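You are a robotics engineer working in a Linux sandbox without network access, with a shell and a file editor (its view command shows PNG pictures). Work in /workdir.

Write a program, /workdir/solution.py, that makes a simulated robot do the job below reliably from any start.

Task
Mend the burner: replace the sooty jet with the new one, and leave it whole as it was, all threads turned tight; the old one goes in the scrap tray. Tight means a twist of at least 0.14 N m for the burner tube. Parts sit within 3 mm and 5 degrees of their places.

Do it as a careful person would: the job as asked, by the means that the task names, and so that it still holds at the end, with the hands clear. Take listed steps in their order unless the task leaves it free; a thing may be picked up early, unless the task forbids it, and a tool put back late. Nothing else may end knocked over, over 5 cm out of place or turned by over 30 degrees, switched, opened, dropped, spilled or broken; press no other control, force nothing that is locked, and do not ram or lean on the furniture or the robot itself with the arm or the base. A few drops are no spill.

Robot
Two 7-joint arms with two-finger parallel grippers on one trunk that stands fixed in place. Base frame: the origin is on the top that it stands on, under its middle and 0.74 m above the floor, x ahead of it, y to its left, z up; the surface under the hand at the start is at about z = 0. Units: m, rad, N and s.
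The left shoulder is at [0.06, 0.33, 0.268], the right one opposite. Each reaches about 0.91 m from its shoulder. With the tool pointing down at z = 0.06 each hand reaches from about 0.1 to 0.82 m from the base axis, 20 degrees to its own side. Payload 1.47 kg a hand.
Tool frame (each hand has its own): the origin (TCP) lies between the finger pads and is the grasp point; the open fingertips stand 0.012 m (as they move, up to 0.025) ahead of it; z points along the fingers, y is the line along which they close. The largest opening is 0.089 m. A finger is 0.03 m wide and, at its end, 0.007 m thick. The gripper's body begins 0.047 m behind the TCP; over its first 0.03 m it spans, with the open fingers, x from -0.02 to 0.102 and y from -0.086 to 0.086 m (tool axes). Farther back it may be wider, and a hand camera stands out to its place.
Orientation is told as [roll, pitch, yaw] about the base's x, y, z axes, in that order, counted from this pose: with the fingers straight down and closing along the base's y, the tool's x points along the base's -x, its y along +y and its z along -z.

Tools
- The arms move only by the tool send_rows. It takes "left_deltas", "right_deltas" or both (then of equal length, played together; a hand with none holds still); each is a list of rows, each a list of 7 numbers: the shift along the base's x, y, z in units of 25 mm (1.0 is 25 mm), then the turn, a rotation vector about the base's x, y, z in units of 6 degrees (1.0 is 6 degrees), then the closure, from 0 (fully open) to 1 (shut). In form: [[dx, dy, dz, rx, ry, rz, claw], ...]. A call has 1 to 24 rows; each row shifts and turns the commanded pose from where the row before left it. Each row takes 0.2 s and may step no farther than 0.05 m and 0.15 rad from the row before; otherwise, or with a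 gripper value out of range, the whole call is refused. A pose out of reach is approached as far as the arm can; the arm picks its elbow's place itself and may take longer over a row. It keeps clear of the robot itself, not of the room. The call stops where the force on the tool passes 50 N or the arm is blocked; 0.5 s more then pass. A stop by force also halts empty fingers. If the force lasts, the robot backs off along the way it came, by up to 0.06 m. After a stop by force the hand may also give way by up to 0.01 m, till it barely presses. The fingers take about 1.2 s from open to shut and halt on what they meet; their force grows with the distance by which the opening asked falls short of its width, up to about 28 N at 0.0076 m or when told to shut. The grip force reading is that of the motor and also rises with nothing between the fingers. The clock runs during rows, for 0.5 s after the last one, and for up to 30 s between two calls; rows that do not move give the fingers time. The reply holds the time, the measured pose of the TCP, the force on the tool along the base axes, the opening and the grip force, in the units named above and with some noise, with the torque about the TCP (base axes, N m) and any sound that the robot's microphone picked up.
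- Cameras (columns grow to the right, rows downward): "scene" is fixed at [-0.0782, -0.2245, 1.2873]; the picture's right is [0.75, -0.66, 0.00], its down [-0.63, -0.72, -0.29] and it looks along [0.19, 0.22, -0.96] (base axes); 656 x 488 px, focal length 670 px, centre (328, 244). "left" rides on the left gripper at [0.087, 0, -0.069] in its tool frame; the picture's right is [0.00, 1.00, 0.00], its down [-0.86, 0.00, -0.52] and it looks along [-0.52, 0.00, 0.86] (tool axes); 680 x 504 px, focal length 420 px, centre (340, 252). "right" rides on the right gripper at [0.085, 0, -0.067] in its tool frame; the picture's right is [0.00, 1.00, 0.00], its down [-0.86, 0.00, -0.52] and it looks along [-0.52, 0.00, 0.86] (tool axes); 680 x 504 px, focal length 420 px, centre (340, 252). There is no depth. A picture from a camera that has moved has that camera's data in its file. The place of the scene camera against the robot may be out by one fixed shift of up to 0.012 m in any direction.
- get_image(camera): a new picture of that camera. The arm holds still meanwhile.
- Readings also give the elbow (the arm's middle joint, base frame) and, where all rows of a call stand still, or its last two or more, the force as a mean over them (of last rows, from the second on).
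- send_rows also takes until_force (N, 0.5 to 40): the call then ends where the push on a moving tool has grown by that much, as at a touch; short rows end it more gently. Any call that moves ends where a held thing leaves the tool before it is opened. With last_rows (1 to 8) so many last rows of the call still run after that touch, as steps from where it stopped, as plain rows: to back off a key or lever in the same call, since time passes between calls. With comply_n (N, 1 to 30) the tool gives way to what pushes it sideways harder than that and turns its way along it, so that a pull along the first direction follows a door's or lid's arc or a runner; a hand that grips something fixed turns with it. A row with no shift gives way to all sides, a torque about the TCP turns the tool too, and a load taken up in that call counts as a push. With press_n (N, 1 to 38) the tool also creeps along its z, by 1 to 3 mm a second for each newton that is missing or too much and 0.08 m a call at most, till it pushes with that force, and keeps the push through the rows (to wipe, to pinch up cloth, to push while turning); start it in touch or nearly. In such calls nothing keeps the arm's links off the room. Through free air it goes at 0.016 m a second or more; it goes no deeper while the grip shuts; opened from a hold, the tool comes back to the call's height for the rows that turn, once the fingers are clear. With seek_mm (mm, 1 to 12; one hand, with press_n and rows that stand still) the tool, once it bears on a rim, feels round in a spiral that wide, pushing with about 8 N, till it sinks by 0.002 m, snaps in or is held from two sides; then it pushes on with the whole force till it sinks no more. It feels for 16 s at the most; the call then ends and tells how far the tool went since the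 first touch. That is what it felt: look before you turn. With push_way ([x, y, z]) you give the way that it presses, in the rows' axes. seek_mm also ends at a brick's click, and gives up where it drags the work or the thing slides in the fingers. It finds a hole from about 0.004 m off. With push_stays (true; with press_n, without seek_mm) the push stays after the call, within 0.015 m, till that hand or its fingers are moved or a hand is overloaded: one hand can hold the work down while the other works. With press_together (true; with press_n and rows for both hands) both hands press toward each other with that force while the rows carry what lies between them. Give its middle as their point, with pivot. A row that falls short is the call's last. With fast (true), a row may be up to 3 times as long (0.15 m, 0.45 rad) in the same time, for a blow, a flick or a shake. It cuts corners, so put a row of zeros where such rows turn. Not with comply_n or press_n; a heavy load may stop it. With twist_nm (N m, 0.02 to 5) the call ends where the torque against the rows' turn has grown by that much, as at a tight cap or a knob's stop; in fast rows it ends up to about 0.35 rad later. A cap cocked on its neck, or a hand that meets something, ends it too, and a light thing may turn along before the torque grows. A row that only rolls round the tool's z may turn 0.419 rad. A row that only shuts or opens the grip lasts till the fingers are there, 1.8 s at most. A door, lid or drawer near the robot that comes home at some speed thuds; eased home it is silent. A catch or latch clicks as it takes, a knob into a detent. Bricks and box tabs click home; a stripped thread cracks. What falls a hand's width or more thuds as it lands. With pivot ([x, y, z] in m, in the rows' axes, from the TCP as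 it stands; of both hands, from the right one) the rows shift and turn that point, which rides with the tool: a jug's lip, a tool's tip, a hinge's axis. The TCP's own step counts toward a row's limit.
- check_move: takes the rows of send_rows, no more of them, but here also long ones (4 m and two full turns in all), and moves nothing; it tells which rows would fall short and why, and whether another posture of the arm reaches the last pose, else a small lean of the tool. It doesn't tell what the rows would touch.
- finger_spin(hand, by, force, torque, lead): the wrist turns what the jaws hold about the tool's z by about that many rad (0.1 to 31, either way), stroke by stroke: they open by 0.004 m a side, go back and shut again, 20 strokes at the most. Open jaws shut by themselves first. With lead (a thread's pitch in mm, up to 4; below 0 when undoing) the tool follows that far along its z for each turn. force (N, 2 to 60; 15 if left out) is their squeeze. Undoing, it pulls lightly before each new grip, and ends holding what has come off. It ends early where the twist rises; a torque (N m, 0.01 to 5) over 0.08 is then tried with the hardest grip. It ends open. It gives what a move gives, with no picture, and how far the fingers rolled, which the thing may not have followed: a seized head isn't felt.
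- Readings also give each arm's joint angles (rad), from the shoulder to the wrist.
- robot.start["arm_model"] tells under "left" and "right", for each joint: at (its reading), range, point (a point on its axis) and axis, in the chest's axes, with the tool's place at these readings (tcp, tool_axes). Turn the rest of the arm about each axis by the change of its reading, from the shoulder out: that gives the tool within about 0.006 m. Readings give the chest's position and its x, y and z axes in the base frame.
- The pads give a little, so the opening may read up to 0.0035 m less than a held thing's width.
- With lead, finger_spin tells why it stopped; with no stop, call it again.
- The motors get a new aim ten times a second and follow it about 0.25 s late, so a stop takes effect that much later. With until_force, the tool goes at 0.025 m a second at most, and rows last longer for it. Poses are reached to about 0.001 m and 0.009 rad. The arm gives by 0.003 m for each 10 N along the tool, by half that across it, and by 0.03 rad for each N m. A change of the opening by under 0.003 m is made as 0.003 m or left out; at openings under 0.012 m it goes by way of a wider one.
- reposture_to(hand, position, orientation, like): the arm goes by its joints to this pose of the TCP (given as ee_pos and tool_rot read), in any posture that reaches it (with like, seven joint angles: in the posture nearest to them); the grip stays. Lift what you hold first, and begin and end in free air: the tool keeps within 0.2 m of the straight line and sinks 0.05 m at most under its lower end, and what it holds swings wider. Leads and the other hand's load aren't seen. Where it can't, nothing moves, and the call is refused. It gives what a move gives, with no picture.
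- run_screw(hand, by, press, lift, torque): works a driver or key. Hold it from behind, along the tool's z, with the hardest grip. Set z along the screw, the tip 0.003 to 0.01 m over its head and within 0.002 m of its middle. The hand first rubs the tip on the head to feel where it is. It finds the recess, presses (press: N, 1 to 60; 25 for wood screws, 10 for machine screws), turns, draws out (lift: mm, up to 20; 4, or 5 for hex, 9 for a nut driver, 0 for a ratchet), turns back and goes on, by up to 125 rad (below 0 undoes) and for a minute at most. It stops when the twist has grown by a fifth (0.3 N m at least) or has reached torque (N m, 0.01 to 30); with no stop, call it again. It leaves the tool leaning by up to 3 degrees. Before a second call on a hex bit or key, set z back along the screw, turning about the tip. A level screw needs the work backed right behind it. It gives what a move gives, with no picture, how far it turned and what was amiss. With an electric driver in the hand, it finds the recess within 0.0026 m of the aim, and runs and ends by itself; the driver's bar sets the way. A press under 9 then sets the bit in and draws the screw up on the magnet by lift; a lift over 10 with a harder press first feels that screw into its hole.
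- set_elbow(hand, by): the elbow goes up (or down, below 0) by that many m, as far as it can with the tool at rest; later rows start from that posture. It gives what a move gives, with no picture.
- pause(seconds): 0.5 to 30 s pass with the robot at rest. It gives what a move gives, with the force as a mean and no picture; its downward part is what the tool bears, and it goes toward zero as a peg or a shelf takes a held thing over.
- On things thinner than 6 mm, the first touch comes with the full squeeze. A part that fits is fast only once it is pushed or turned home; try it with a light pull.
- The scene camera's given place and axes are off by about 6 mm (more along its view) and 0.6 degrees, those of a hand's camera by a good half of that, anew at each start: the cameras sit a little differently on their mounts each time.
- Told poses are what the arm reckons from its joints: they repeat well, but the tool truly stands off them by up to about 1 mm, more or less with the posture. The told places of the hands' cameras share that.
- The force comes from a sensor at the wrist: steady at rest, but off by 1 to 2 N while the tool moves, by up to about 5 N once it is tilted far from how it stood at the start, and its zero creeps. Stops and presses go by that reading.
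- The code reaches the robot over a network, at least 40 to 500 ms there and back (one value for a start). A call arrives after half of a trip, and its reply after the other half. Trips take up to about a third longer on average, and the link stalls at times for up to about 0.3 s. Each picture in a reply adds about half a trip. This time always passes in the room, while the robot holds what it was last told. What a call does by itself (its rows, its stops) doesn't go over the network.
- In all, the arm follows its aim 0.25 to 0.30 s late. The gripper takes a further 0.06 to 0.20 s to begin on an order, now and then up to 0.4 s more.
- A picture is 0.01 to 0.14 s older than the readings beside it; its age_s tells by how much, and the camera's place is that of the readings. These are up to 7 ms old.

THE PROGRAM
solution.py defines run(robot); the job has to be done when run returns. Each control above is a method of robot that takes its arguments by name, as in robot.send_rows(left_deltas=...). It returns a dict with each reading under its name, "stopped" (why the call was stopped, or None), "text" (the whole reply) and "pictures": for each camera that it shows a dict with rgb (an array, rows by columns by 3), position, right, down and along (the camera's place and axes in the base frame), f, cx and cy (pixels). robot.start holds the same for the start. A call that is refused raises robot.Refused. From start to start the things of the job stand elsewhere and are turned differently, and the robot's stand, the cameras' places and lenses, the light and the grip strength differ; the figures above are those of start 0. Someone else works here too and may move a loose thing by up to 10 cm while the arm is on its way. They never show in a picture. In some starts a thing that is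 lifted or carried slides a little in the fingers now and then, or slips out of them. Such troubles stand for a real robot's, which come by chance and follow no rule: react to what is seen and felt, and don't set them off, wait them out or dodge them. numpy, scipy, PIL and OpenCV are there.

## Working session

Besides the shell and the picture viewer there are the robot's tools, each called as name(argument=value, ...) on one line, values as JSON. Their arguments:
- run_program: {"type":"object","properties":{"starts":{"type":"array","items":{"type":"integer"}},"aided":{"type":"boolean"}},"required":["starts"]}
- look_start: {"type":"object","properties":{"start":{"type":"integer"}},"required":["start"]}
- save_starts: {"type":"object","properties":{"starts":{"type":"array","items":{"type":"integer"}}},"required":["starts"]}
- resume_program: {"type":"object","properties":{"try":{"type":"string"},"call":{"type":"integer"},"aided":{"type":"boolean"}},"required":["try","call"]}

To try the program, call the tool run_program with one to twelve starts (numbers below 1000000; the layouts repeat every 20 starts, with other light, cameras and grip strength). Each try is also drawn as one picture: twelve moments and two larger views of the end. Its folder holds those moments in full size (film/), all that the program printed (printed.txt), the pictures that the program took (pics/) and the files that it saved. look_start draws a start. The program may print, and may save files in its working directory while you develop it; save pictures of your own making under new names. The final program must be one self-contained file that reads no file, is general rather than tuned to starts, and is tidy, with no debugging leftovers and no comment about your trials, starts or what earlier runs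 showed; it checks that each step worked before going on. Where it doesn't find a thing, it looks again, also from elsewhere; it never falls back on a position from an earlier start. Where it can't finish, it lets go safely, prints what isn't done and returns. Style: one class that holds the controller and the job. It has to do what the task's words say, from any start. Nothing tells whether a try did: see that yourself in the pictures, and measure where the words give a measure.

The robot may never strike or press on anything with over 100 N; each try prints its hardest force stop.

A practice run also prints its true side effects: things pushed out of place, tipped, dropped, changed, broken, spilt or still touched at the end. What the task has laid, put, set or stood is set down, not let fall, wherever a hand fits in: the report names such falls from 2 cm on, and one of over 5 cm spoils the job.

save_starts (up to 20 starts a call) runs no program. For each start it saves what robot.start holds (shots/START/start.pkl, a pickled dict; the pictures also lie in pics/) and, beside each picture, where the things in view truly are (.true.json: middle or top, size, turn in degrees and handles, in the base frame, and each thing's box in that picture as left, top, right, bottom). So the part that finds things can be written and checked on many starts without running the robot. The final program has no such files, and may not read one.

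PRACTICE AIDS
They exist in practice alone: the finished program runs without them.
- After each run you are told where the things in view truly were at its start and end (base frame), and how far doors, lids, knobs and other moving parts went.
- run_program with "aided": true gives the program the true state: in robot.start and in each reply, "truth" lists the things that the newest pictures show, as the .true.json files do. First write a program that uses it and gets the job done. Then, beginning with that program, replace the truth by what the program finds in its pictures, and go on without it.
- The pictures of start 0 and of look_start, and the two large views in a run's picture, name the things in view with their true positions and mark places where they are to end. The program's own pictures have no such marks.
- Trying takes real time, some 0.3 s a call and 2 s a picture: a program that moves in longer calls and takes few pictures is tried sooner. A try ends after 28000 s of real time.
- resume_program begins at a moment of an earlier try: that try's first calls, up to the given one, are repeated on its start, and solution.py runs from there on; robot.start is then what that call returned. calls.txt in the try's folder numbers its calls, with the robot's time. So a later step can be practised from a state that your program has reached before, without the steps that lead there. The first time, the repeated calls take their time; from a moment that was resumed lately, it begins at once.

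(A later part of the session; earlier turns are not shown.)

```bash
cd /workdir; ls; wc -l src/*; cat dev/b.sh dev/n.sh dev/l.sh; ls runs 2>/dev/null | tail -20
```

```text
dev
pics
runs
shots
solution.py
src
start0
  281 src/a_geom.py
  150 src/b_vis.py
  106 src/c_room.py
  184 src/d_find.py
 1110 src/e_job.py
 1831 total
#!/bin/bash
# build solution.py with the development hook; extra lines from $1
cd /workdir; cat src/[a-e]_*.py dev/hook.py > solution.py; echo "$1" >> solution.py; python -c "import ast;ast.parse(open('solution.py').read())"
#!/bin/bash
# notes of a run: dev/n.sh 032 [start] [from] [to]
for f in /workdir/runs/$1_start$2*/log.txt; do echo "== $f" | sed 's/.*runs.//'; awk -v a=${3:-0} -v b=${4:-99999} '$1>=a && $1<=b && $2 ~ /^#/' $f | sed -E 's/ +/ /g; s/\[ /[/g; s/ 38\. 0\. 90\. ?\]/]/; s/\. /  /g; s/ +/ /g' | cut -c1-${W:-170}; done
#!/bin/bash
# all calls of a run: dev/l.sh 032 start from to ; checks shortened
awk -v a=${3:-0} -v b=${4:-99999} '$1>=a && $1<=b && $2!="pic"' /workdir/runs/$1_start$2/log.txt | sed -E "s/ +/ /g; s/\[ /[/g; s/check: (right|left) hand would fall short: row ([0-9]+)[0-9, ]* \(row [0-9]+: the arm (would meet the |is )?/x\1 r\2 /; s/; (no clear|another).*//; s/short by //; s/'//g; s/stopped in row ([0-9]+) \((right|left) hand\): the force on the tool changed.*/touch r\1/; s/hand out of reach, approached as far as the arm can://" | cut -c1-${W:-190}
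072_start220
072_start222
072_start224
072_start225
072_start226
072_start229
072_start231
072_start233
073_start240
073_start241
073_start242
073_start243
073_start245
073_start247
073_start249
073_start250
073_start251
073_start252
073_start254
073_start257
```

```bash
cd /workdir; cat src/a_geom.py src/b_vis.py src/c_room.py
```

```text
"""Mend the bench burner: take off wind shield and tube, swap the jet, and put it together again.

Lengths are in metres and angles in degrees. The pose of a part is [x, y, z, heading, pitch]: its
middle, and the direction from its foot to its top (pitch 90 stands, 0 lies, -90 is upside down).
The pose of a hand is [x, y, z, yaw, tilt]: with a positive tilt it leans toward its yaw and
carries its camera on top.
"""
import contextlib
import functools
import itertools

import cv2
import numpy as np
from scipy import ndimage
from scipy.optimize import least_squares
from scipy.spatial import cKDTree
from scipy.spatial.transform import Rotation

UP = np.array([0.0, 0.0, 1.0])
POINTING_DOWN = np.diag([-1.0, 1.0, -1.0])
FULL_OPENING = 0.0888
CAMERA = np.array([0.086, 0.0, -0.069])
SHOULDERS = {"left": np.array([0.06, 0.33]), "right": np.array([0.06, -0.33])}
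SHOULDER_HEIGHT, UPPER_ARM, FOREARM, WRIST_RADIUS = 0.268, 0.298, 0.351, 0.05


# ---------------------------------------------------------------------------------------------
# Geometry

def wrap(angle, period=360.0):
    return (angle + period / 2) % period - period / 2


def toward(angle):
    return np.array([np.cos(np.radians(angle)), np.sin(np.radians(angle)), 0.0])


def unit(vector):
    return vector / (np.linalg.norm(vector) + 1e-9)


def bearing(vector):
    return np.degrees(np.arctan2(vector[1], vector[0]))


def apart(a, b):
    """Distance between two places as seen from above."""
    return np.hypot(a[0] - b[0], a[1] - b[1])


def hand_axes(pose):
    return Rotation.from_euler("yz", [pose[4], pose[3]], degrees=True).as_matrix() @ POINTING_DOWN


def part_axes(pose):
    side = toward(pose[3] + 90)
    axis = toward(pose[3]) * np.cos(np.radians(pose[4])) + UP * np.sin(np.radians(pose[4]))
    return np.column_stack([side, np.cross(axis, side), axis])


def turned(*profile, sides=36):
    """Corners of a convex body with the given (radius, height) profile in millimetres."""
    angles = np.linspace(0, 2 * np.pi, sides, endpoint=False)
    return np.vstack([np.column_stack([r * np.cos(angles), r * np.sin(angles), np.full(sides, z)])
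                      for r, z in profile]) / 1000


def rounded_square(half, corner, height):
    centres = itertools.product((corner - half, half - corner), (corner - half, half - corner), [height])
    return np.vstack([turned((corner, 0), sides=16) + np.array(centre) / 1000 for centre in centres])


JET = [turned((2.9, -15), (3.9, -13.3), (3.9, -5)), turned((6.9, -5), (6.9, 8), sides=6), turned((5.3, 8), (1.8, 15))]

# Every part as convex pieces about its middle.
SHAPES = {
    "burner": [turned((49, -38), (51.7, -36.3), (51.7, -26.7)), turned((38.1, -20.5), (38.1, 16.7), (33, 20)),
               turned((25.2, 25), (25.2, 25.2)), turned((10.7, 27), (10.7, 38))],
    "shield": [turned((27, -51), (27, 47)), turned((26.2, 47)), turned((26.2, -51))],
    "tube": [turned((14.5, -40), (15.5, -38.9), (15.5, -20)), turned((12.2, -20), (12.2, 24)),
             turned((14.1, 24), (14.1, 40.7))],
    "old jet": JET,
    "new jet": JET,
    "tray": [np.vstack([rounded_square(39, 5, -9), rounded_square(40.8, 7.5, 9)]), rounded_square(40, 8.5, 9)],
}
RADIUS = {name: max(np.hypot(*piece[:, :2].T).max() for piece in pieces) for name, pieces in SHAPES.items()}
HALF_LENGTH = {name: -np.vstack(pieces)[:, 2].min() for name, pieces in SHAPES.items()}

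# Height of each part's middle over the table when it sits in the burner.
SEAT = {"shield": 0.109, "tube": 0.104, "old jet": 0.081, "new jet": 0.081}
PARTS_BENEATH = {"shield": 2, "tube": 1, "old jet": 0, "new jet": 0}
THREAD_TURN = 1080

# For each part: the opening that clears it, the widths it may read in the fingers, how far the
# fingertips reach down a standing part, and how far off its middle a slanted hand takes a lying one.
JET_HANDLING = {"opening": 0.028, "widths": (0.009, 0.0155), "depth": 0.016, "toward top": 0.004}
HANDLING = {
    "shield": {"opening": 0.080, "widths": (0.049, 0.058), "depth": 0.046, "toward top": 0.022},
    "tube": {"opening": 0.046, "widths": (0.020, 0.034), "depth": 0.026, "toward top": 0.026},
    "old jet": JET_HANDLING,
    "new jet": JET_HANDLING,
}
JET_EXCESS = 0.017  # by which a jet is longer than it is wide


def placed(name, pose):
    axes = part_axes(pose)
    return [piece @ axes.T + pose[:3] for piece in SHAPES[name]]


def lies(pose):
    return abs(wrap(pose[4], 180)) < 45


def standing(name, place, heading=0.0):
    return np.array([place[0], place[1], HALF_LENGTH[name], heading, 90.0])


def seated(name, burner):
    return np.array([burner[0], burner[1], SEAT[name], 0.0, 90.0])


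def box(x0, x1, y0, y1, z0, z1, spacing=np.inf):
    """Points that fill a box; only its corners if no spacing is given."""
    lines = [np.linspace(a, b, max(2, int(abs(b - a) / spacing) + 2)) for a, b in ((x0, x1), (y0, y1), (z0, z1))]
    return np.array(list(itertools.product(*lines)))


def fingertip_reach(opening):
    """How far the fingertips stand ahead of the TCP; they swing on links 55 mm long."""
    return np.sqrt(0.055 ** 2 - (opening / 2 - 0.0089) ** 2) - 0.030


def finger_pieces(opening, margin=0.0, spacing=np.inf):
    """The two fingers as boxes in the tool frame."""
    tip, inner, wide = fingertip_reach(opening), opening / 2 - margin, 0.015 + margin
    steps = ((0.007, tip - 0.015, tip + margin), (0.016, tip - 0.038, tip - 0.015), (0.040, -0.06, tip - 0.038))
    return [box(-wide, wide, side * inner, side * (opening / 2 + thick + margin), back, front, spacing)
            for side in (1, -1) for thick, back, front in steps]


@functools.lru_cache
def hand_points(opening):
    """Points that fill fingers, gripper and camera, in the tool frame."""
    knuckle = 0.062 + 0.27 * opening
    return np.vstack(finger_pieces(opening, spacing=0.012) + [
        box(-0.02, 0.02, -knuckle, knuckle, -0.09, -0.047, 0.025),
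        box(-0.04, 0.04, -0.06, 0.06, -0.19, -0.065, 0.03),
        box(0.04, 0.11, -0.045, 0.045, -0.10, -0.045, 0.025)])


def highest_elbow(hand, wrist):
    shoulder = np.append(SHOULDERS[hand], SHOULDER_HEIGHT)
    span, outward = np.linalg.norm(wrist - shoulder), unit(wrist - shoulder)
    share = np.clip((UPPER_ARM ** 2 - FOREARM ** 2 + span ** 2) / (2 * span), -UPPER_ARM, UPPER_ARM)
    return shoulder + share * outward + np.sqrt(UPPER_ARM ** 2 - share ** 2) * unit(UP - outward[2] * outward)


def wrist_middles(hand, pose):
    """Middles of the balls that cover the wrist, which stands off the tool's axis toward the raised elbow."""
    along = hand_axes(pose)[:, 2]
    wrist = flange = pose[:3] - 0.247 * along
    for _ in range(2):
        elbow = highest_elbow(hand, wrist)
        aside = 0.076 * unit(elbow - wrist - (elbow - wrist) @ along * along)
        wrist = flange + aside
    play = 0.45 * np.cross(along, aside)
    return np.array([flange + 0.03 * along, wrist, wrist + 0.08 * unit(elbow - wrist),
                     flange + 0.9 * aside + play, flange + 0.9 * aside - play])


def crowding(pose):
    """By how much wrist and camera come nearer to the robot's own columns than its arms allow."""
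    wrist, camera = pose[:3] + np.array([[0, 0, -0.247], CAMERA]) @ hand_axes(pose).T
    columns = [(np.zeros(2), 0.09, 0.08)] + [(shoulder, 0.175, 0.14) for shoulder in SHOULDERS.values()]
    return sum(max(for_wrist - apart(wrist, column), for_camera - apart(camera, column), 0)
               for column, for_wrist, for_camera in columns)


def stretch(hand, pose):
    """By how much the wrist is farther from its shoulder than the arm goes with precision."""
    return max(np.linalg.norm(wrist_middles(hand, pose)[1] - [*SHOULDERS[hand], SHOULDER_HEIGHT]) - 0.58, 0)


def in_the_open(pose):
    """The pose, moved toward the middle of the table until the hand can turn without meeting the robot."""
    for place in np.linspace(pose[:2], [0.28, 0.0], 21):
        if np.hypot(*place) > 0.15 and all(apart(place, shoulder) > 0.23 for shoulder in SHOULDERS.values()):
            break
    return np.array([*place, *pose[2:]])


def neutral_yaw(hand, place):
    """The yaw at which the wrist is in the middle of its range of roll."""
    return bearing(np.asarray(place)[:2] - SHOULDERS[hand]) + 180


def unwound(hand, pose):
    """The same pose, its yaw counted so that the wrist reaches it without passing its stop."""
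    neutral = neutral_yaw(hand, pose)
    return np.array([*pose[:3], neutral + wrap(pose[3] - neutral), pose[4]])


def raised(pose, height):
    return np.asarray(pose, float) + [0, 0, height, 0, 0]


def interpolate(corners, step, turn):
    """Poses from the first corner (left out) to the last, at most this step and turn apart."""
    path = []
    for a, b in itertools.pairwise(corners):
        count = int(np.ceil(max(np.linalg.norm((b - a)[:3]) / step, np.linalg.norm((b - a)[3:]) / turn)))
        path += [a + (b - a) * (k + 1) / count for k in range(count)]
    return path or [corners[-1]]


def grasp_pose(name, part, yaw, tilt, shift=0.0, aside=0.0):
    """Where the hand grips a standing part by its upper end, or a lying one, shifted toward its top.

    With aside (-1 to 1) one or the other of the open fingers passes close by the part.
    """
    axes, tip = hand_axes([0, 0, 0, yaw, tilt]), fingertip_reach(2 * RADIUS[name])
    along = part_axes(part)[:, 2]
    if lies(part):
        lowest = part[:3] + along * shift - UP * min(RADIUS[name] - 0.002, 0.016)
        place = lowest - axes @ [-0.015 * np.clip(tilt / 30, -1, 1), 0, tip]
    else:
        place = part[:3] + along * np.sign(part[4]) * (HALF_LENGTH[name] - HANDLING[name]["depth"]) - axes[:, 2] * tip
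    play = HANDLING[name]["opening"] / 2 - RADIUS[name] - 0.002
    return np.array([*(place + aside * play * axes[:, 1]), yaw, tilt])


def crosswise(name, part, yaw):
    """The angle, 0 or 90, by which a jet lies across a hand of this yaw."""
    return 90.0 * ("jet" in name and lies(part) and abs(wrap(part[3] - yaw, 180)) > 60)


def opening_for(name, part, yaw):
    return HANDLING[name]["opening"] + JET_EXCESS * crosswise(name, part, yaw) / 90


def grip_of(name, pose, part):
    """How a part sits in a hand.

    Its middle along the tool's x and z, its pitch with the hand upright, and its heading less the hand's yaw.
    """
    local, axis, across = (part[:3] - pose[:3]) @ hand_axes(pose), part_axes(part)[:, 2], crosswise(name, part, pose[3])
    pitch = np.degrees(np.arctan2(axis[2], axis @ toward(pose[3] + across)))
    return np.array([local[0], local[2], pitch + pose[4] * (not across), across])


def carried(pose, grip):
    """The pose of a part that a hand holds."""
    middle = pose[:3] + hand_axes(pose) @ [grip[0], 0, grip[1]]
    return np.array([*middle, pose[3] + grip[3], grip[2] - pose[4] * (not grip[3])])


def holding(grip, middle, yaw, tilt):
    """The pose of a hand that holds its part's middle at the given point."""
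    return np.array([*(middle[:3] - hand_axes([0, 0, 0, yaw, tilt]) @ [grip[0], 0, grip[1]]), yaw, tilt])


def aiming(point, distance, yaw, tilt):
    """The pose of a hand whose camera sees the point a little above the middle of its picture."""
    sight = np.array([-0.62, 0, 0.785])
    return np.array([*(point[:3] - hand_axes([0, 0, 0, yaw, tilt]) @ (CAMERA + distance * sight)), yaw, tilt])


def distance_to_part(points, name, pose):
    """How near the points come to a part, its pieces taken as cylinders; to the tray from outside or inside."""
    local = (points - pose[:3]) @ part_axes(pose)
    if name == "tray":
        outside, over = np.abs(local[:, :2]).max(1) - 0.0395, local[:, 2] - HALF_LENGTH[name]
        return max(np.maximum(side * outside - 0.0015, over).min() for side in (1, -1))
    radial, least = np.hypot(local[:, 0], local[:, 1]), np.inf
    for piece in SHAPES[name]:
        beside = radial - np.hypot(piece[:, 0], piece[:, 1]).max()
        beyond = np.maximum(local[:, 2] - piece[:, 2].max(), piece[:, 2].min() - local[:, 2])
        least = min(least, np.where((beside > 0) & (beyond > 0), np.hypot(beside, beyond),
                                    np.maximum(beside, beyond)).min())
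    return least

# ---------------------------------------------------------------------------------------------
# Pictures

def make_view(picture, mount, tool):
    """A camera picture, the place and axes of the tool that carried the camera, and the picture's edges."""
    view = {"told place": np.array(picture["position"], float),
            "told axes": np.array([picture["right"], picture["down"], picture["along"]], float),
            "f": picture["f"], "centre": np.array([picture["cx"], picture["cy"]], float), "tool": tool}
    correct_view(view, mount)
    return with_edges(view, picture["rgb"])


def with_edges(view, rgb):
    rgb = cv2.GaussianBlur(np.asarray(rgb, np.float32), (0, 0), 1.0)
    light = cv2.blur(rgb.mean(2), (41, 41))[..., None] + 15
    slope = [cv2.Sobel(rgb, cv2.CV_32F, dx, 1 - dx, scale=1 / 8) / light for dx in (1, 0)]
    return {**view, "rgb": rgb, "slope": slope, "open": np.ones(rgb.shape[:2], np.uint8)}


def blocked(view, pieces):
    """The view without the pixels that these convex pieces cover."""
    mask = view["open"].copy()
    for piece in pieces:
        if ((piece - view["place"]) @ view["axes"][2]).min() > 0.01:
            cv2.fillConvexPoly(mask, cv2.convexHull(project(view, piece).astype(np.int32)), 0)
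    return {**view, "open": mask}


def correct_view(view, mount):
    """Apply the camera's mounting error: a shift (mm) and a turn (mrad) in its own axes."""
    view["place"] = view["told place"] + mount[:3] @ view["told axes"] / 1000
    view["axes"] = Rotation.from_rotvec(mount[3:] / 1000).as_matrix().T @ view["told axes"]


def project(view, points):
    local = (points - view["place"]) @ view["axes"].T
    return view["centre"] + view["f"] * local[..., :2] / np.maximum(local[..., 2:], 0.01)


def lookup(image, pixels):
    """Values of an image at a 2-d array of pixels; zero outside it."""
    return cv2.remap(image, pixels.astype(np.float32), None, cv2.INTER_LINEAR)


def outline(view, pieces, spacing=4.0):
    """Stations along the visible outlines of the pieces, and their normals in the picture.

    A station is given by two of the pieces' corners and the share of the first; see station_points.
    """
    firsts = np.cumsum([0] + [len(piece) for piece in pieces])
    stations, normals, nearer = [], [], []
    for index in np.argsort([np.linalg.norm(piece.mean(0) - view["place"]) for piece in pieces]):
        pixels = project(view, pieces[index])
        hull = cv2.convexHull(pixels.astype(np.float32), returnPoints=False)[:, 0]
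        following = np.roll(hull, -1)
        sides = pixels[following] - pixels[hull]
        lengths = np.linalg.norm(sides, axis=1) + 1e-9
        outward = sides[:, ::-1] * [1, -1] / lengths[:, None]
        ends = np.cumsum(lengths)
        run = np.linspace(0, ends[-1], int(np.clip(ends[-1] / spacing, 16, 150)), endpoint=False)
        side = np.searchsorted(ends, run, side="right")
        share = (ends[side] - run) / lengths[side]
        at = pixels[following[side]] - share[:, None] * sides[side]
        seen = lookup(view["open"], at[None])[0] > 0
        for other_normals, other_offsets in nearer:
            seen &= (at @ other_normals.T - other_offsets).max(1) > 1.0
        nearer.append((outward, (outward * pixels[hull]).sum(1)))
        stations.append(np.column_stack([hull[side] + firsts[index], following[side] + firsts[index], share])[seen])
        normals.append(outward[side][seen])
    return np.vstack(stations), np.vstack(normals)


def station_points(stations, pieces):
    corners, share = np.vstack(pieces), stations[:, 2:]
    return corners[stations[:, 0].astype(int)] * share + corners[stations[:, 1].astype(int)] * (1 - share)


def edge_strength(view, pixels, normals):
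    """How strongly the picture changes across, rather than along, the outline (points x trials)."""
    gx, gy = (lookup(slope, pixels) for slope in view["slope"])
    nx, ny = normals[:, None, :1], normals[:, None, 1:]
    across, along = gx * nx + gy * ny, gy * nx - gx * ny
    return np.sqrt((across ** 2).mean(2)) - 0.8 * np.sqrt((along ** 2).mean(2))


def nearest_edges(view, points, normals, reach):
    """For each outline point the offset (px) to the likeliest edge along its normal, and a weight."""
    steps = np.arange(-reach - 1, reach + 1.5, 1.0)
    pixels = project(view, points)[:, None] + steps[:, None] * normals[:, None]
    strength = edge_strength(view, pixels, normals)
    before, here, after = strength[:, :-2], strength[:, 1:-1], strength[:, 2:]
    merit = np.where((here >= before) & (here > after), np.clip((here - 0.008) / 0.03, 0, 1), 0)
    rows = np.arange(len(points))
    best = (merit * np.abs(here) ** 0.25 * np.exp(-(steps[1:-1] / reach) ** 2)).argmax(1)
    bend = (before - 2 * here + after)[rows, best]
    fine = np.clip(0.5 * (before - after)[rows, best] / np.minimum(bend, -1e-6), -0.5, 0.5)
    return steps[1:-1][best] + fine, merit[rows, best]


def fit(views, model, start, scales, reaches=(6, 4, 3, 2)):
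    """Adjust the values that model(values) turns into pieces until their outlines lie on edges.

    scales: how far each value may plausibly be off. Returns the values and the share of the
    outline that found an edge.
    """
    start, scales = np.array(start, float), np.array(scales, float)
    spread = np.diag(scales)[scales > 0]
    steps, quality = np.zeros(len(spread)), 0.0
    for reach in reaches:
        pieces = model(start + steps @ spread)
        targets, matched = [], []
        for view in views:
            stations, normals = outline(view, pieces)
            if len(stations) >= 8:
                points = station_points(stations, pieces)
                offsets, weights = nearest_edges(view, points, normals, reach)
                goals = (project(view, points) * normals).sum(1) + offsets
                targets.append((view, stations, normals, goals, weights))
                matched.append(weights * np.exp(-(offsets / 1.5) ** 2))
        if not targets:
            return start, 0.0
        quality = np.concatenate(matched).sum() / (sum(map(len, matched)) + 8)

        def misfit(trial):
            moved = model(start + trial @ spread)
            gaps = np.concatenate([weights * ((project(view, station_points(stations, moved)) * normals).sum(1) - goals)
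                                   for view, stations, normals, goals, weights in targets])
            return np.concatenate([gaps / np.sqrt(np.hypot(1, 3 * gaps / reach)), trial])

        steps = least_squares(misfit, steps, max_nfev=5).x
    return start + steps @ spread, quality


def level_shifts(span, step):
    line = np.arange(-span, span + step / 2, step)
    return np.array([[x, y, 0] for x in line for y in line])


def best_shift(views, pieces, shifts):
    """The shift at which the outline of the pieces meets most edges, and their share."""
    total, count = np.zeros(len(shifts)), 10.0
    for view in views:
        stations, normals = outline(view, pieces, spacing=6.0)
        if len(stations):
            points = station_points(stations, pieces)
            strength = edge_strength(view, project(view, points[:, None] + shifts), normals)
            total += np.clip(strength / 0.03, 0, 1).sum(0)
            count += len(points)
    return shifts[total.argmax()], total.max() / count


# ---------------------------------------------------------------------------------------------
# The table and what stands on it

CELL = 0.005
ROOM_CORNER = np.array([-0.10, -0.45, 0.0])
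ROOM_CELLS = np.stack(np.meshgrid(np.arange(170), np.arange(200), [0], indexing="ij"), -1)[:, :, 0]
GROUND = ROOM_CORNER + CELL * ROOM_CELLS
BY_THE_TRUNK = (GROUND[..., 0] < 0.075) & (np.abs(GROUND[..., 1]) < 0.085)
BY_THE_RIGHT_ARM = np.linalg.norm(GROUND[..., :2] - SHOULDERS["right"], axis=2) < 0.13
LEVELS = 60

# Hue, its spread, and least saturation of the parts that have a colour; the old jet is merely dark.
COLOURS = {"burner": (3, 14, 0.35), "tray": (127, 25, 0.2), "new jet": (42, 10, 0.3), "tube": (42, 10, 0.3)}


def table_colour(views):
    return np.median(np.vstack([view["rgb"][::8, ::8][view["open"][::8, ::8] > 0] for view in views]), axis=0)


def colour_mask(view, grey, name):
    hsv = cv2.cvtColor((view["rgb"] / grey).astype(np.float32), cv2.COLOR_RGB2HSV)
    if name == "old jet":
        return (hsv[..., 2] < 0.45) * ((hsv[..., 1] < 0.2) | (np.abs(wrap(hsv[..., 0] - 20)) < 50)) * view["open"]
    hue, spread, least = COLOURS[name]
    return (np.clip(2 - 2 * np.abs(wrap(hsv[..., 0] - hue)) / spread, 0, 1)
            * np.clip((hsv[..., 1] - least) / 0.15, 0, 1) * (hsv[..., 2] > 0.25) * view["open"])


def smooth_regions(view, grey):
    """The smooth regions of a picture that have the table's colour, each with its own number."""
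    rough = np.sqrt(sum(cv2.GaussianBlur(slope, (0, 0), 1.0).mean(2) ** 2 for slope in view["slope"]))
    hsv = cv2.cvtColor((view["rgb"] / grey).astype(np.float32), cv2.COLOR_RGB2HSV)
    smooth = (rough < 0.013) & (cv2.blur(hsv[..., 1], (5, 5)) < 0.2) & (view["open"] > 0)
    labels, _ = ndimage.label(ndimage.binary_erosion(smooth, iterations=3))
    kept = [label for label in np.flatnonzero(np.bincount(labels.ravel()) > 0.004 * labels.size)
            if 0.6 < np.median(hsv[..., 2][labels == label]) < 1.3]
    return labels * np.isin(labels, kept)


def bare_table(view, regions, known):
    """The pixels that show bare table: the wide regions, and small ones in front of ground known to be bare."""
    in_front = lookup(regions.astype(np.float32), project(view, GROUND))
    table = [label for label in np.unique(regions)[1:] if (regions == label).mean() > 0.08
             or known[in_front == label].sum() > 0.97 * (in_front == label).sum()]
    return ndimage.binary_dilation(np.isin(regions, table), iterations=5).astype(np.uint8)


def carve_heights(views, grey):
    """For each cell of the table the height up to which no picture has shown it to be empty."""
    regions = [smooth_regions(view, grey) for view in views]
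    heights = np.full(GROUND.shape[:2], LEVELS * CELL)
    for levels in ([0], CELL * np.arange(LEVELS)[::-1]):
        tables = [bare_table(view, found, heights == 0) for view, found in zip(views, regions)]
        for level in levels:
            empty = sum(lookup(table, project(view, GROUND + level * UP)) for view, table in zip(views, tables))
            heights[empty > 0] = level
    return heights


def footprints(parts):
    """The cells of the table that the parts cover, with their shadows."""
    cells = np.zeros(GROUND.shape[:2], np.uint8)
    for name, pose in parts.items():
        corners = (np.vstack(placed(name, pose)) - ROOM_CORNER)[:, [1, 0]] / CELL
        cv2.fillConvexPoly(cells, cv2.convexHull(np.round(corners).astype(np.int32)), 1)
    return ndimage.binary_dilation(cells, np.ones((3, 3)), iterations=2)


def erase_parts(heights, parts):
    """Take the parts out of the map, with the thin strips beside them that no picture has shown."""
    covered = footprints(parts)
    heights[covered] = 0
    thin = ~ndimage.binary_opening(heights > 0, np.ones((3, 3)))
    heights[thin & (heights < 0.05) & ndimage.binary_dilation(covered, np.ones((3, 3)), iterations=2)] = 0


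def add_robot_stand(heights):
    """Enter the robot's trunk, which hides what is close round it, and the feet of its arms."""
    x, y = GROUND[..., 0], GROUND[..., 1]
    heights[BY_THE_TRUNK] = 0
    heights[np.hypot(x, y) < 0.05] = 0.045
    heights[(x < 0.035) & (np.abs(y) < 0.026)] = 0.13
    for shoulder in SHOULDERS.values():
        foot = np.hypot(x - shoulder[0], y - shoulder[1]) < 0.075
        heights[foot] = np.maximum(heights[foot], 0.03)


def peaks(score, count, least):
    """Places of the highest local maxima of a map over the table."""
    tops = np.argwhere((score == ndimage.maximum_filter(score, 7)) & (score > least))
    return [GROUND[i, j] for i, j in sorted(tops, key=lambda top: -score[tuple(top)])[:count]]


def blob_map(views, masks, height, radius):
    """How well the pictures agree that a masked blob of this radius is at each place and height."""
    total, seen = 0.0, 0.0
    for view, mask in zip(views, masks):
        pixels = project(view, GROUND + height * UP)
        size = radius * view["f"] / (view["place"][2] - height)
        small = cv2.resize(mask.astype(np.float32), None, fx=0.5, fy=0.5, interpolation=cv2.INTER_AREA)
        blob = cv2.GaussianBlur(small, (0, 0), size / 3) - cv2.GaussianBlur(small, (0, 0), size)
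        visible = lookup(view["open"], pixels)
        total, seen = total + np.sqrt(np.maximum(lookup(blob, pixels / 2), 0)) * visible, seen + visible
    return total / (seen + 0.5)
```

```bash
cd /workdir; cat src/d_find.py; sed -n 1,330p src/e_job.py
```

```text
# ---------------------------------------------------------------------------------------------
# Recognising the parts

# Shield and tube have air holes near the foot: the radius of that band and where it begins and ends (mm).
AIR_HOLES = {"shield": (27.4, -42, -16), "tube": (12.2, -19, -5)}
FINGERTIPS_IN_CAMERA = np.array([0.0, 0.02, 0.107])


def burner_pieces(place, top):
    """The pieces of the burner that the outermost part on it leaves to be seen."""
    return placed("burner", standing("burner", place))[:{"shield": 2, "tube": 3}.get(top, 4)]


def whole_burner(place):
    return burner_pieces(place, "shield") + placed("shield", seated("shield", place))


def match_burner(views, guess, top, span):
    """The burner's pose within the span round the guess, and how well it fits."""
    if top:
        cover = [np.vstack([piece, piece + 0.006 * UP]) for piece in placed(top, seated(top, guess))]
        views = [blocked(view, cover) for view in views]
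    shift, _ = best_shift(views, burner_pieces(guess, top), level_shifts(span, max(0.001, span / 16)))
    return fit(views, lambda values: burner_pieces(values, top), guess + [*shift, 0, 0], [0.003, 0.003, 0, 0, 0])


def mount_from_fingertips(views):
    """The camera's mounting error as far as the wide open fingertips tell it."""
    median = np.median([view["rgb"] for view in views], axis=0).mean(2, keepdims=True).repeat(3, 2)
    view = with_edges(views[0], np.clip(median, 0.4 * np.median(median), 0.8 * np.median(median)))
    place, axes = view["tool"]
    tips = [box(-0.0147, 0.0147, side * 0.0446, side * 0.0523, -0.0046, 0.0104) @ axes.T + place for side in (1, -1)]
    correct_view(view, np.zeros(6))
    shifts = box(-0.012, 0.012, -0.012, 0.012, -0.018, 0.018, spacing=0.0012) @ view["axes"]
    shift = -1000 * view["axes"] @ best_shift([view], tips, shifts)[0]

    def model(mount):
        correct_view(view, mount)
        return tips

    return fit([view], model, [*shift, 0, 0, 0], [2, 2, 2, 0, 0, 6], (8, 6, 4, 3, 2))[0]


def calibrate(views, place, mount):
    """Fit the whole burner's place, and the camera's turn about the fingertips, to views from all round."""
    views = [dict(view) for view in views if len(outline(view, whole_burner(place))[0]) > 60]

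    def turned_mount(values):
        turn = np.array([*values[2:], 0])
        return mount + [*np.cross(FINGERTIPS_IN_CAMERA, turn), *turn]

    def model(values):
        for view in views:
            correct_view(view, turned_mount(values))
        return whole_burner(values)

    shift, _ = best_shift(views, model([*place[:2], 0, 0]), level_shifts(0.024, 0.0015))
    values, quality = fit(views, model, [*(place[:2] + shift[:2]), 0, 0], [0.003, 0.003, 5, 5], (8, 6, 4, 3, 2, 2))
    return standing("burner", values), turned_mount(values), quality


def rest_poses(name, place, floor=0.0):
    """The ways in which a part may have come to rest at a place."""
    if name == "burner":
        return [standing(name, place)]
    if name == "tray":
        return [standing(name, place, heading) for heading in range(0, 90, 10)]
    height = floor + (0.006 if "jet" in name else RADIUS[name])
    return [np.array([place[0], place[1], height, heading, 0.0]) for heading in range(0, 360, 15)] + [
        raised(standing(name, place), floor)]


def perched_poses(name, pose):
    """The ways in which a lying part may rest on something low: a jet wholly, a longer part with one end."""
    if "jet" in name:
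        return [perch for floor in (0.006, 0.012, 0.018, 0.024) for perch in rest_poses(name, pose, floor)]
    return [pose + [0, 0, HALF_LENGTH[name] * np.sin(np.radians(abs(pitch))), turn, pitch]
            for turn in (0, 180) for pitch in (-24, -18, -12, -6, 6, 12, 18, 24)]


def settled(name, pose):
    """The pose that a part takes when it is let go of on the table."""
    if lies(pose):
        return rest_poses(name, pose)[0] + [0, 0, 0, bearing(part_axes(pose)[:, 2]), 0]
    return standing(name, pose, pose[3])


def askew_poses(name, burner):
    """The ways in which a part may have come to rest on the burner without being in its seat."""
    seat = seated(name, burner)
    if name == "shield":
        return [raised(seat, 0.005)] + [seat + [*(0.00045 * lean * toward(side) + 0.004 * UP), side, -lean]
                                        for side in range(0, 360, 30) for lean in (6, 12)]
    if name == "tube":
        return []
    return [np.array([*(seat[:2] + 0.018 * toward(side)[:2]), 0.069, side + turn, 0.0])
            for side in range(0, 360, 20) for turn in (60, 90, 120, -60, -90, -120)]


def match(views, name, guesses, span):
    """The best fitting pose within the span round the guesses, and how well it fits."""
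    shifts, rough = level_shifts(span, max(0.001, span / 16)), []
    for guess in guesses:
        shift, share = best_shift(views, placed(name, guess), shifts)
        rough.append((share, guess + [*shift, 0, 0]))
    fits = []
    for _, pose in sorted(rough, key=lambda entry: -entry[0])[:4]:
        turns = name == "tray" or lies(pose)
        fits.append(fit(views, lambda values: placed(name, values), pose, [0.003, 0.003, 0, 8 * turns, 0], (4, 3, 2, 2)))
    return max(fits, key=lambda entry: entry[1], default=(None, 0.0))


def brightness(view, points):
    """Relative brightness of the picture at a 2-d array of points, and where they are in view."""
    pixels = project(view, points)
    return np.log(lookup(view["rgb"], pixels).mean(2) + 10), lookup(view["open"], pixels) > 0


def vane_bearing(views, shield):
    """The direction of one of the three vanes in the top of a standing shield."""
    angles = np.arange(0, 360, 1.5)
    top = shield[:3] + UP * HALF_LENGTH["shield"]
    spokes = np.array([[top + radius * toward(angle) for radius in np.linspace(0.012, 0.024, 7)] for angle in angles])
    across = np.array([0.0022 * toward(angle + 90) for angle in angles])[:, None]
    ridge = np.zeros(len(angles))
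    for view in views:
        (left, _), (middle, seen), (right, _) = (brightness(view, spokes + side * across) for side in (-1, 0, 1))
        ridge += (np.clip(middle - np.maximum(left, right), -0.1, 0.4) * seen).mean(1)
    return angles[ndimage.gaussian_filter1d(ridge.reshape(3, -1).sum(0), 1, mode="wrap").argmax()]


def flipped(pose):
    return pose * [1, 1, 1, 1, -1] + [0, 0, 0, 180, 0]


def colour_contrast(views, grey, name, pose):
    """How much more of a part's colour the pictures show inside its outline than close round it."""
    coloured, area = np.zeros(2), np.ones(2)
    for view in views:
        shape, mask = np.zeros_like(view["open"]), colour_mask(view, grey, name)
        for piece in placed(name, pose):
            cv2.fillConvexPoly(shape, cv2.convexHull(np.round(project(view, piece) * 16).astype(np.int32)), 1, shift=4)
        zones = np.array([shape, cv2.dilate(shape, np.ones((21, 21))) - cv2.dilate(shape, np.ones((7, 7)))]) * view["open"]
        coloured, area = coloured + (zones * mask).sum((1, 2)), area + zones.sum((1, 2))
    inside, around = coloured / area
    return inside - around


def match_at_rest(views, grey, name, place, floor, span):
    """The pose in which a part rests near a place, and how well it fits; a jet must have its colour, too."""
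    def best(guesses):
        pose, quality = match(views, name, guesses, span)
        return pose, quality * (colour_contrast(views, grey, name, pose) / 0.6 if "jet" in name else 1)

    flat = best(rest_poses(name, place, floor))
    if name == "tray" or len(views) < 2 or flat[1] > 0.6 or not lies(flat[0]):
        return flat
    perched = best(perched_poses(name, flat[0]))
    return perched if perched[1] > 1.25 * flat[1] else flat


def hole_evidence(views, name, pose):
    """How much the pictures show of air holes where a shield or tube in this pose has them."""
    radius, low, high = AIR_HOLES[name]
    axes = part_axes(pose)
    band = turned(*[(radius, z) for z in np.linspace(low, high, 12)], sides=90).reshape(12, 90, 3)
    points, outward = band @ axes.T + pose[:3], band * [1, 1, 0] @ axes.T * 1000 / radius
    total = 0.0
    for view in views:
        sight = view["place"] - points
        facing = (sight * outward).sum(2) > 0.3 * np.linalg.norm(sight, axis=2)
        light, seen = brightness(view, points)
        total += (np.abs(light - np.median(light, axis=0)) * facing * seen.all(0)).sum()
    return total


def foot_down(views, name, pose):
    """The pose, turned end for end if the pictures show the foot of the part at its other end."""
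    ends, evidence = zip(*(match(views, name, [end], 0.003) for end in (pose, flipped(pose))))
    if name in AIR_HOLES:
        evidence = [hole_evidence(views, name, end) for end in ends]
    return ends[int(evidence[1] > (evidence[0] if lies(pose) else 2 * evidence[0] + 1))]


# ---------------------------------------------------------------------------------------------
# The robot and its job

# Poses from which the right hand's camera looks over the table, above everything on it.
SURVEY = [(0.30, -0.22, 0.33, -30, 20), (0.30, 0.02, 0.33, -20, 20), (0.26, 0.25, 0.33, -40, 20),
          (0.18, 0.17, 0.33, -110, 20), (0.22, -0.06, 0.33, -110, 20), (0.52, -0.14, 0.33, 180, 15),
          (0.50, 0.03, 0.33, -170, 18), (0.46, 0.19, 0.33, -160, 20)]
PARKED = {"left": (0.25, 0.58, 0.33, -127, 0), "right": (0.33, -0.36, 0.33, 180, 0)}
PARKED_JOINTS = {"left": [-0.9, -0.5, 0.0, 2.25, 0.0, 1.45, 0.0], "right": [-0.1, -0.5, 0.0, 2.25, 0.0, 1.45, 0.0]}
YAWS = range(0, 360, 30)
LEAST_QUALITY = {"burner": 0.45, "tray": 0.3, "shield": 0.33, "tube": 0.36, "old jet": 0.36, "new jet": 0.36}
TRAY_FLOOR = 0.003
SEARCH_PATTERN = [(0, 0), (0.0015, 0), (0.0015, 180), (0.0015, 90), (0.0015, 270), (0.003, 0), (0.003, 180)]
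TIGHT_TORQUE = 0.25
TRIES = 12


class Setback(Exception):
    """A step went wrong and may be tried again, once the parts named have been found anew."""

    def __init__(self, what, *parts):
        super().__init__(what)
        self.parts = parts


class BurnerRepair:
    """The right hand does the work and carries the camera; the left one holds the burner down."""

    def __init__(self, robot):
        self.robot, self.state = robot, robot.start
        self.aim, self.aim_axes = {}, {}
        self.opening = dict.fromkeys(SHOULDERS, FULL_OPENING)
        for hand in SHOULDERS:
            self.sync(hand)
        self.mount, self.grey = np.zeros(6), None
        self.heights = self.room = None
        self.parts = {}
        self.fitted = ["old jet", "tube", "shield"]
        self.held = self.holder = self.grip = self.unloaded = None
        self.vanes, self.screwed_on = None, THREAD_TURN
        self.kept_free = np.zeros((0, 3))
        self.setbacks, self.chance = 0, np.random.default_rng(0)

    # -- Moving ---------------------------------------------------------------------------------

    def sync(self, hand):
        """Take the measured pose of the hand as its commanded one."""
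        self.aim[hand], self.aim_axes[hand] = self.measured(hand)

    def measured(self, hand):
        place = np.array(self.state[f"{hand}_ee_pos"])
        axes = Rotation.from_euler("xyz", self.state[f"{hand}_tool_rot"]).as_matrix() @ POINTING_DOWN
        joints = np.degrees(self.state[f"{hand}_joint angles"])
        roll = (joints[4] + joints[6]) * (1 if hand == "left" else -1)
        about = neutral_yaw(hand, place) + roll
        yaw = about + wrap(bearing(axes[:, 1]) - 90 - about)
        return np.array([*place, yaw, np.degrees(np.arctan2(axes[2, 0], -axes[2, 2]))]), axes

    def row(self, hand, shift=(0, 0, 0), turn=(0, 0, 0)):
        return [*(np.array(shift) / 0.025).tolist(), *(np.array(turn) / 6).tolist(),
                float(1 - self.opening[hand] / FULL_OPENING)]

    def rows_along(self, hand, path):
        rows, place, axes = [], self.aim[hand][:3], self.aim_axes[hand]
        for pose in path:
            turn = Rotation.from_matrix(hand_axes(pose) @ axes.T).as_rotvec(degrees=True)
            rows.append(self.row(hand, pose[:3] - place, turn))
            place, axes = pose[:3], hand_axes(pose)
        return rows

    def send(self, hand, rows, **options):
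        """Play the rows and tell whether they all ran. Losing the held part is a setback."""
        self.state = self.robot.send_rows(**{f"{hand}_deltas": rows}, **options)
        if self.held and not self.grips(self.holder, self.held):
            self.sync(hand)
            lost, self.held = self.held, None
            self.parts[lost] = carried(self.aim[self.holder], self.grip)
            if lost in self.fitted:
                self.fitted.remove(lost)
            raise Setback(f"the {lost} slipped out of the fingers", lost)
        return not self.state["stopped"]

    def grips(self, hand, name):
        least, most = np.array(HANDLING[name]["widths"]) + JET_EXCESS * self.grip[3] / 90 * np.array([0.5, 1])
        return least < self.state[f"{hand}_opening"] < most and "left the tool" not in self.state["text"]

    def follow(self, hand, goals, step=0.04, **options):
        """Go straight from goal to goal, and tell whether the hand has arrived."""
        brisk = not options and not self.held and self.aim[hand][2] > 0.2 and min(goal[2] for goal in goals) > 0.2
        path = interpolate([self.aim[hand], *goals], step, 15 if brisk else 7.5)
        for first in range(0, len(path), 24):
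            part = path[first:first + 24]
            ran = self.send(hand, self.rows_along(hand, part), **({"fast": True} if brisk else options))
            self.aim[hand], self.aim_axes[hand] = part[-1], hand_axes(part[-1])
            gap = self.measured(hand)[0] - part[-1]
            if not ran or np.linalg.norm(gap[:3]) > 0.012 or np.abs(gap[3:]).max() > 6:
                self.sync(hand)
                return False
        return True

    def move(self, hand, *goals, step=0.04):
        """Go through free air from goal to goal, and make up for what the hand is off at the last."""
        if not self.follow(hand, goals, step):
            raise Setback(f"the {hand} hand did not get where it was sent")
        if np.linalg.norm((self.measured(hand)[0] - goals[-1])[:3]) > 0.0009:
            self.sync(hand)
            if goals[-1][2] < 0.22:
                self.follow(hand, goals[-1:])

    def feel(self, hand, goal, force=3.0, step=0.004):
        """Go gently toward the goal until something is touched; returns the distance left."""
        self.follow(hand, [goal], step, until_force=force)
        return np.linalg.norm((goal - self.aim[hand])[:3])

    def roll(self, angle, rate=22.0, **options):
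        """Turn the right hand about its own axis, anticlockwise as seen from above."""
        count = int(np.ceil(abs(angle) / rate))
        turn = -self.aim_axes["right"][:, 2] * angle / count
        ran = self.send("right", [self.row("right", turn=turn)] * count, **options)
        self.sync("right")
        return ran

    def press(self, force, seconds=1.0, **options):
        """Press straight down with the right hand, giving way sideways."""
        options = options or {"comply_n": 2}
        self.send("right", [self.row("right")] * round(seconds / 0.2), press_n=force, push_way=[0, 0, -1], **options)
        self.sync("right")

    def set_opening(self, hand, opening):
        self.opening[hand] = opening
        self.send(hand, [self.row(hand)])

    def release(self, hand, name):
        """Open the fingers just wide enough to clear the part."""
        self.held = None
        self.set_opening(hand, self.open_for(name))
        self.sync(hand)

    def open_for(self, name):
        return HANDLING[name]["opening"] + JET_EXCESS * self.grip[3] / 90

    # -- Keeping clear --------------------------------------------------------------------------

    def gap(self, points, ignore=()):
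        """How near the points come to anything that stands on the table."""
        cells = np.clip(np.round((points - ROOM_CORNER) / CELL).astype(int), 0, np.array(self.room.shape) - 1)
        fixed = self.room[tuple(cells.T)] + np.maximum(points[:, 2] - CELL * self.room.shape[2], 0)
        return min([fixed.min()] + [distance_to_part(points, name, pose) for name, pose in self.everything().items()
                                    if name not in ignore and name != self.held])

    def everything(self):
        return {**self.parts, **{name: seated(name, self.parts["burner"]) for name in self.fitted}}

    def clearance(self, path, opening, ignore=(), loaded=False, hand="right"):
        """How near a hand, and what it holds, comes to the table's things along the path."""
        shape = hand_points(opening)
        points = np.array([shape @ hand_axes(pose).T + pose[:3] for pose in path])
        over_table = points[:, shape[:, 2] < -0.02, 2].min()
        points = [points.reshape(-1, 3)]
        if loaded:
            points.append(np.vstack([piece for pose in path for piece in placed(self.held, carried(pose, self.grip))]))
            over_table = min(over_table, points[1][:, 2].min())
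        wrists = np.vstack([wrist_middles(hand, pose) for pose in path])
        return min(over_table, self.gap(np.vstack(points), ignore), self.gap(wrists) - WRIST_RADIUS)

    def crossing(self, hand, opening, start, goal):
        """Both poses, raised as little as lets the hand go straight from the one to the other."""
        loaded = self.holder == hand and self.held is not None
        opening = self.open_for(self.held) if loaded else max(opening, 0.028)

        def room(path):
            return np.inf if self.room is None else self.clearance(path, opening, (), loaded, hand)

        at_ends = min(max(room([raised(pose, up)]) for up in (0, 0.05, 0.1)) for pose in (start, goal))
        for height in np.arange(max(min(start[2], goal[2]), 0.05), 0.41, 0.01):
            ends = [raised(pose, max(height - pose[2], 0)) for pose in (start, goal)]
            if room([ends[0], *interpolate(ends, 0.012, 8)]) > np.clip(at_ends - 0.002, 0.006, 0.014):
                break
        return ends

    def route(self, hand, goal, opening):
        """A low way to the goal that is clear of everything, and on which the hand turns away from the robot."""
        start, crossing = self.aim[hand], functools.partial(self.crossing, hand, opening)
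        if apart(start, goal) < 0.05 and abs(goal - start)[3:].max() < 20:
            return [*crossing(start, goal), goal]
        leaving, arriving = crossing(start, in_the_open(start)), crossing(in_the_open(goal), goal)
        return [*leaving, *crossing(leaving[1], arriving[0]), *arriving, goal]

    def travel(self, hand, goal):
        """Go to the goal by a clear way, and see that the elbow stays up and the forearm high over the table."""
        self.move(hand, *self.route(hand, unwound(hand, goal), self.opening[hand]))
        sunk = highest_elbow(hand, wrist_middles(hand, goal)[1])[2] - self.state[f"{hand}_elbow"][2]
        if sunk > 0.04:
            self.state = self.robot.set_elbow(hand=hand, by=float(sunk - 0.01))
            self.sync(hand)

    def reaches(self, hand, opening, *goals):
        """Whether the hand can travel to the first of the goals and go straight on to the others."""
        return self.can_follow(hand, opening, *self.route(hand, goals[0], opening), *goals)

    def can_follow(self, hand, opening, *goals):
        paths = (interpolate([self.aim[hand], *goals], 0.12 * scale, 40 * scale) for scale in (1, 2, 4))
        rows = self.rows_along(hand, next(path for path in paths if len(path) <= 24))
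        rows = [[*row[:6], float(1 - opening / FULL_OPENING)] for row in rows]
        return "every row is in reach" in self.robot.check_move(**{f"{hand}_deltas": rows})["text"]

    def back_out(self, hand):
        """Lean and shift a low hand, if the robot's own body keeps it from going straight up."""
        start, loaded = self.aim[hand], self.holder == hand and self.held is not None
        if start[2] > 0.2 or self.can_follow(hand, self.opening[hand], raised(start, 0.12)):
            return
        opening = self.open_for(self.held) if loaded else self.opening[hand]
        goals = [start + [*(far * toward(way)[:2]), 0.01, 0, lean] for far, way, lean in itertools.product(
            (0, 0.03, 0.06), range(0, 360, 45), (0, 20, -20)) if (far or not way) and abs(start[4] + lean) < 50]
        least = min(self.clearance([start], opening, (), loaded, hand) - 0.003, 0.004)
        for goal in sorted(goals, key=lambda goal: 4 * crowding(goal) + apart(goal, start) + abs(goal[4]) / 1000):
            if (self.clearance(interpolate([start, goal, raised(goal, 0.12)], 0.012, 8), opening, (), loaded, hand) > least
                    and self.can_follow(hand, opening, goal, raised(goal, 0.12))):
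                self.follow(hand, [goal, raised(goal, 0.12)], step=0.02)
                return

    def rank(self, hand, poses, openings, ignore=(), costs=0.0, least=0.002):
        """The numbers of the poses that are clear, also from above, the best first.

        After setbacks the ranking is shaken a little, so that other ways get their turn.
        """
        ranked = []
        for index, (opening, cost) in enumerate(np.broadcast(openings, costs + np.zeros(len(poses)))):
            pose = unwound(hand, poses[index])
            twist = abs(pose[3] - neutral_yaw(hand, pose))
            if twist < 168 and (room := self.clearance([pose], opening, ignore, hand=hand)) > least:
                above = self.clearance([raised(pose, up) for up in (0.02, 0.05, 0.1)], opening, ignore, hand=hand)
                room = min(room, above)
                cost += abs(pose[3] - self.aim[hand][3]) + 4 * max(twist - 130, 0)
                cost += 20000 * max(0.015 - room, 0) + 60000 * max(0.002 - room, 0)
                cost += 10000 * (crowding(pose) + stretch(hand, pose))
                cost += 40 * self.setbacks * self.chance.random()
                if above > max(least, -0.006):
                    ranked.append((cost, index))
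        return [index for _, index in sorted(ranked)]

    def choose(self, hand, poses, openings, hover=0.0, ignore=(), costs=0.0, least=0.002):
        """The best of the poses that is clear and in reach."""
        for index in self.rank(hand, poses, openings, ignore, costs, least)[:40]:
            pose = unwound(hand, poses[index])
            if self.reaches(hand, np.broadcast_to(openings, len(poses))[index], raised(pose, hover), pose):
                return pose
        return None

    def free_spots(self, radius, count, avoided=()):
        """Bare places near the burner, away from the avoided points, with room for a thing of this radius."""
        ground = GROUND[::2, ::2].reshape(-1, 3)
        taken = [GROUND[self.heights > 0], *avoided] + [
            np.vstack([*placed(name, pose), pose[:3]]) for name, pose in self.everything().items() if name != self.held]
        room = cKDTree(np.vstack(taken)[:, :2]).query(ground[:, :2])[0] - radius
        ground, room = ground[room > 0.012, :2], room[room > 0.012]
        right, left, pole, burner = (np.linalg.norm(ground - place[:2], axis=1) for place in (
            SHOULDERS["right"], SHOULDERS["left"], np.zeros(2), self.parts["burner"]))
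        cost = burner + 4 * np.maximum([0.03 - room, 0.27 - right, right - 0.6, 0.27 - left, 0.17 - pole], 0).sum(0)
        spots = []
        for spot in ground[np.argsort(cost)]:
            if len(spots) < count and all(apart(spot, other) > 0.028 for other in spots):
                spots.append(np.append(spot, 0.0))
        return spots

    # -- Looking --------------------------------------------------------------------------------

    def look(self):
        """A picture from the right hand, its fingers masked."""
        pose, axes = self.measured("right")
        view = make_view(self.robot.get_image(camera="right")["pictures"]["right"], self.mount, (pose[:3], axes))
        view["load"] = placed(self.held, carried(pose, self.grip)) if self.held and self.holder == "right" else []
        fingers = finger_pieces(self.state["right_opening"], margin=0.0005 if self.held else 0.002)
        return blocked(view, [piece @ axes.T + pose[:3] for piece in fingers])

    def look_from(self, pose):
        """A picture from this pose, with the fingers out of the way if they are empty."""
        self.travel("right", pose)
        if not self.held and self.opening["right"] < FULL_OPENING:
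            self.set_opening("right", FULL_OPENING)
        return self.look()

    def unhidden(self, views, name, place):
        """The views without what hides the named part: the held one and those nearer the camera."""
        others = [(other, pose) for other, pose in self.everything().items()
                  if other not in (*self.own(name), self.held, "tray") and apart(pose, place) > RADIUS[other]]
        return [blocked(view, view["load"] + [
            piece for other, pose in others for piece in placed(other, pose)
            if np.linalg.norm(pose[:3] - view["place"]) < np.linalg.norm(place[:3] - view["place"])]) for view in views]

    def look_over_table(self):
        poses = [unwound("right", pose) for pose in SURVEY]
        if abs(poses[-1][3] - self.aim["right"][3]) < abs(poses[0][3] - self.aim["right"][3]):
            poses.reverse()
        return [self.look_from(pose) for pose in poses
                if not self.held or self.clearance([pose], FULL_OPENING, loaded=True) > 0.01]

    def look_at(self, name, place, count=2):
        """Close pictures of a place, from different sides."""
        views, yaws = [], []
        near = 0.15 if "jet" in name else 0.22
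        for _ in range(count):
            poses, costs = [], []
            for yaw, tilt, distance in itertools.product(YAWS, (10, 30), (near, near + 0.07, near + 0.15)):
                pose = aiming(place, distance, yaw, tilt)
                camera = pose[:3] + hand_axes(pose) @ CAMERA
                sight = place[:3] + np.linspace(0.25, 1, 20)[:, None] * (camera - place[:3])
                if (all(abs(wrap(yaw - other)) > 80 for other in yaws) and self.gap(sight, self.own(name)) > 0.004
                        and self.clearance([pose], 0.028, loaded=bool(self.held)) > 0.015):
                    poses.append(pose)
                    costs.append(1500 * distance + 3 * tilt)
            pose = self.choose("right", poses, FULL_OPENING, costs=costs, least=0.012)
            if pose is not None:
                views.append(self.look_from(pose))
                yaws.append(pose[3])
        return views

    def own(self, name):
        return ("burner", *self.fitted) if name == "burner" or name in self.fitted else (name,)

    def confirm(self, name, views, span=0.008):
        """Check that a part still is about where it was, and note its exact pose."""
        name = self.own(name)[0]
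        pose = self.parts[name]
        views = self.unhidden(views, name, pose)
        if name == "burner":
            pose, quality = match_burner(views, pose, self.fitted[-1] if self.fitted else None, span)
        else:
```

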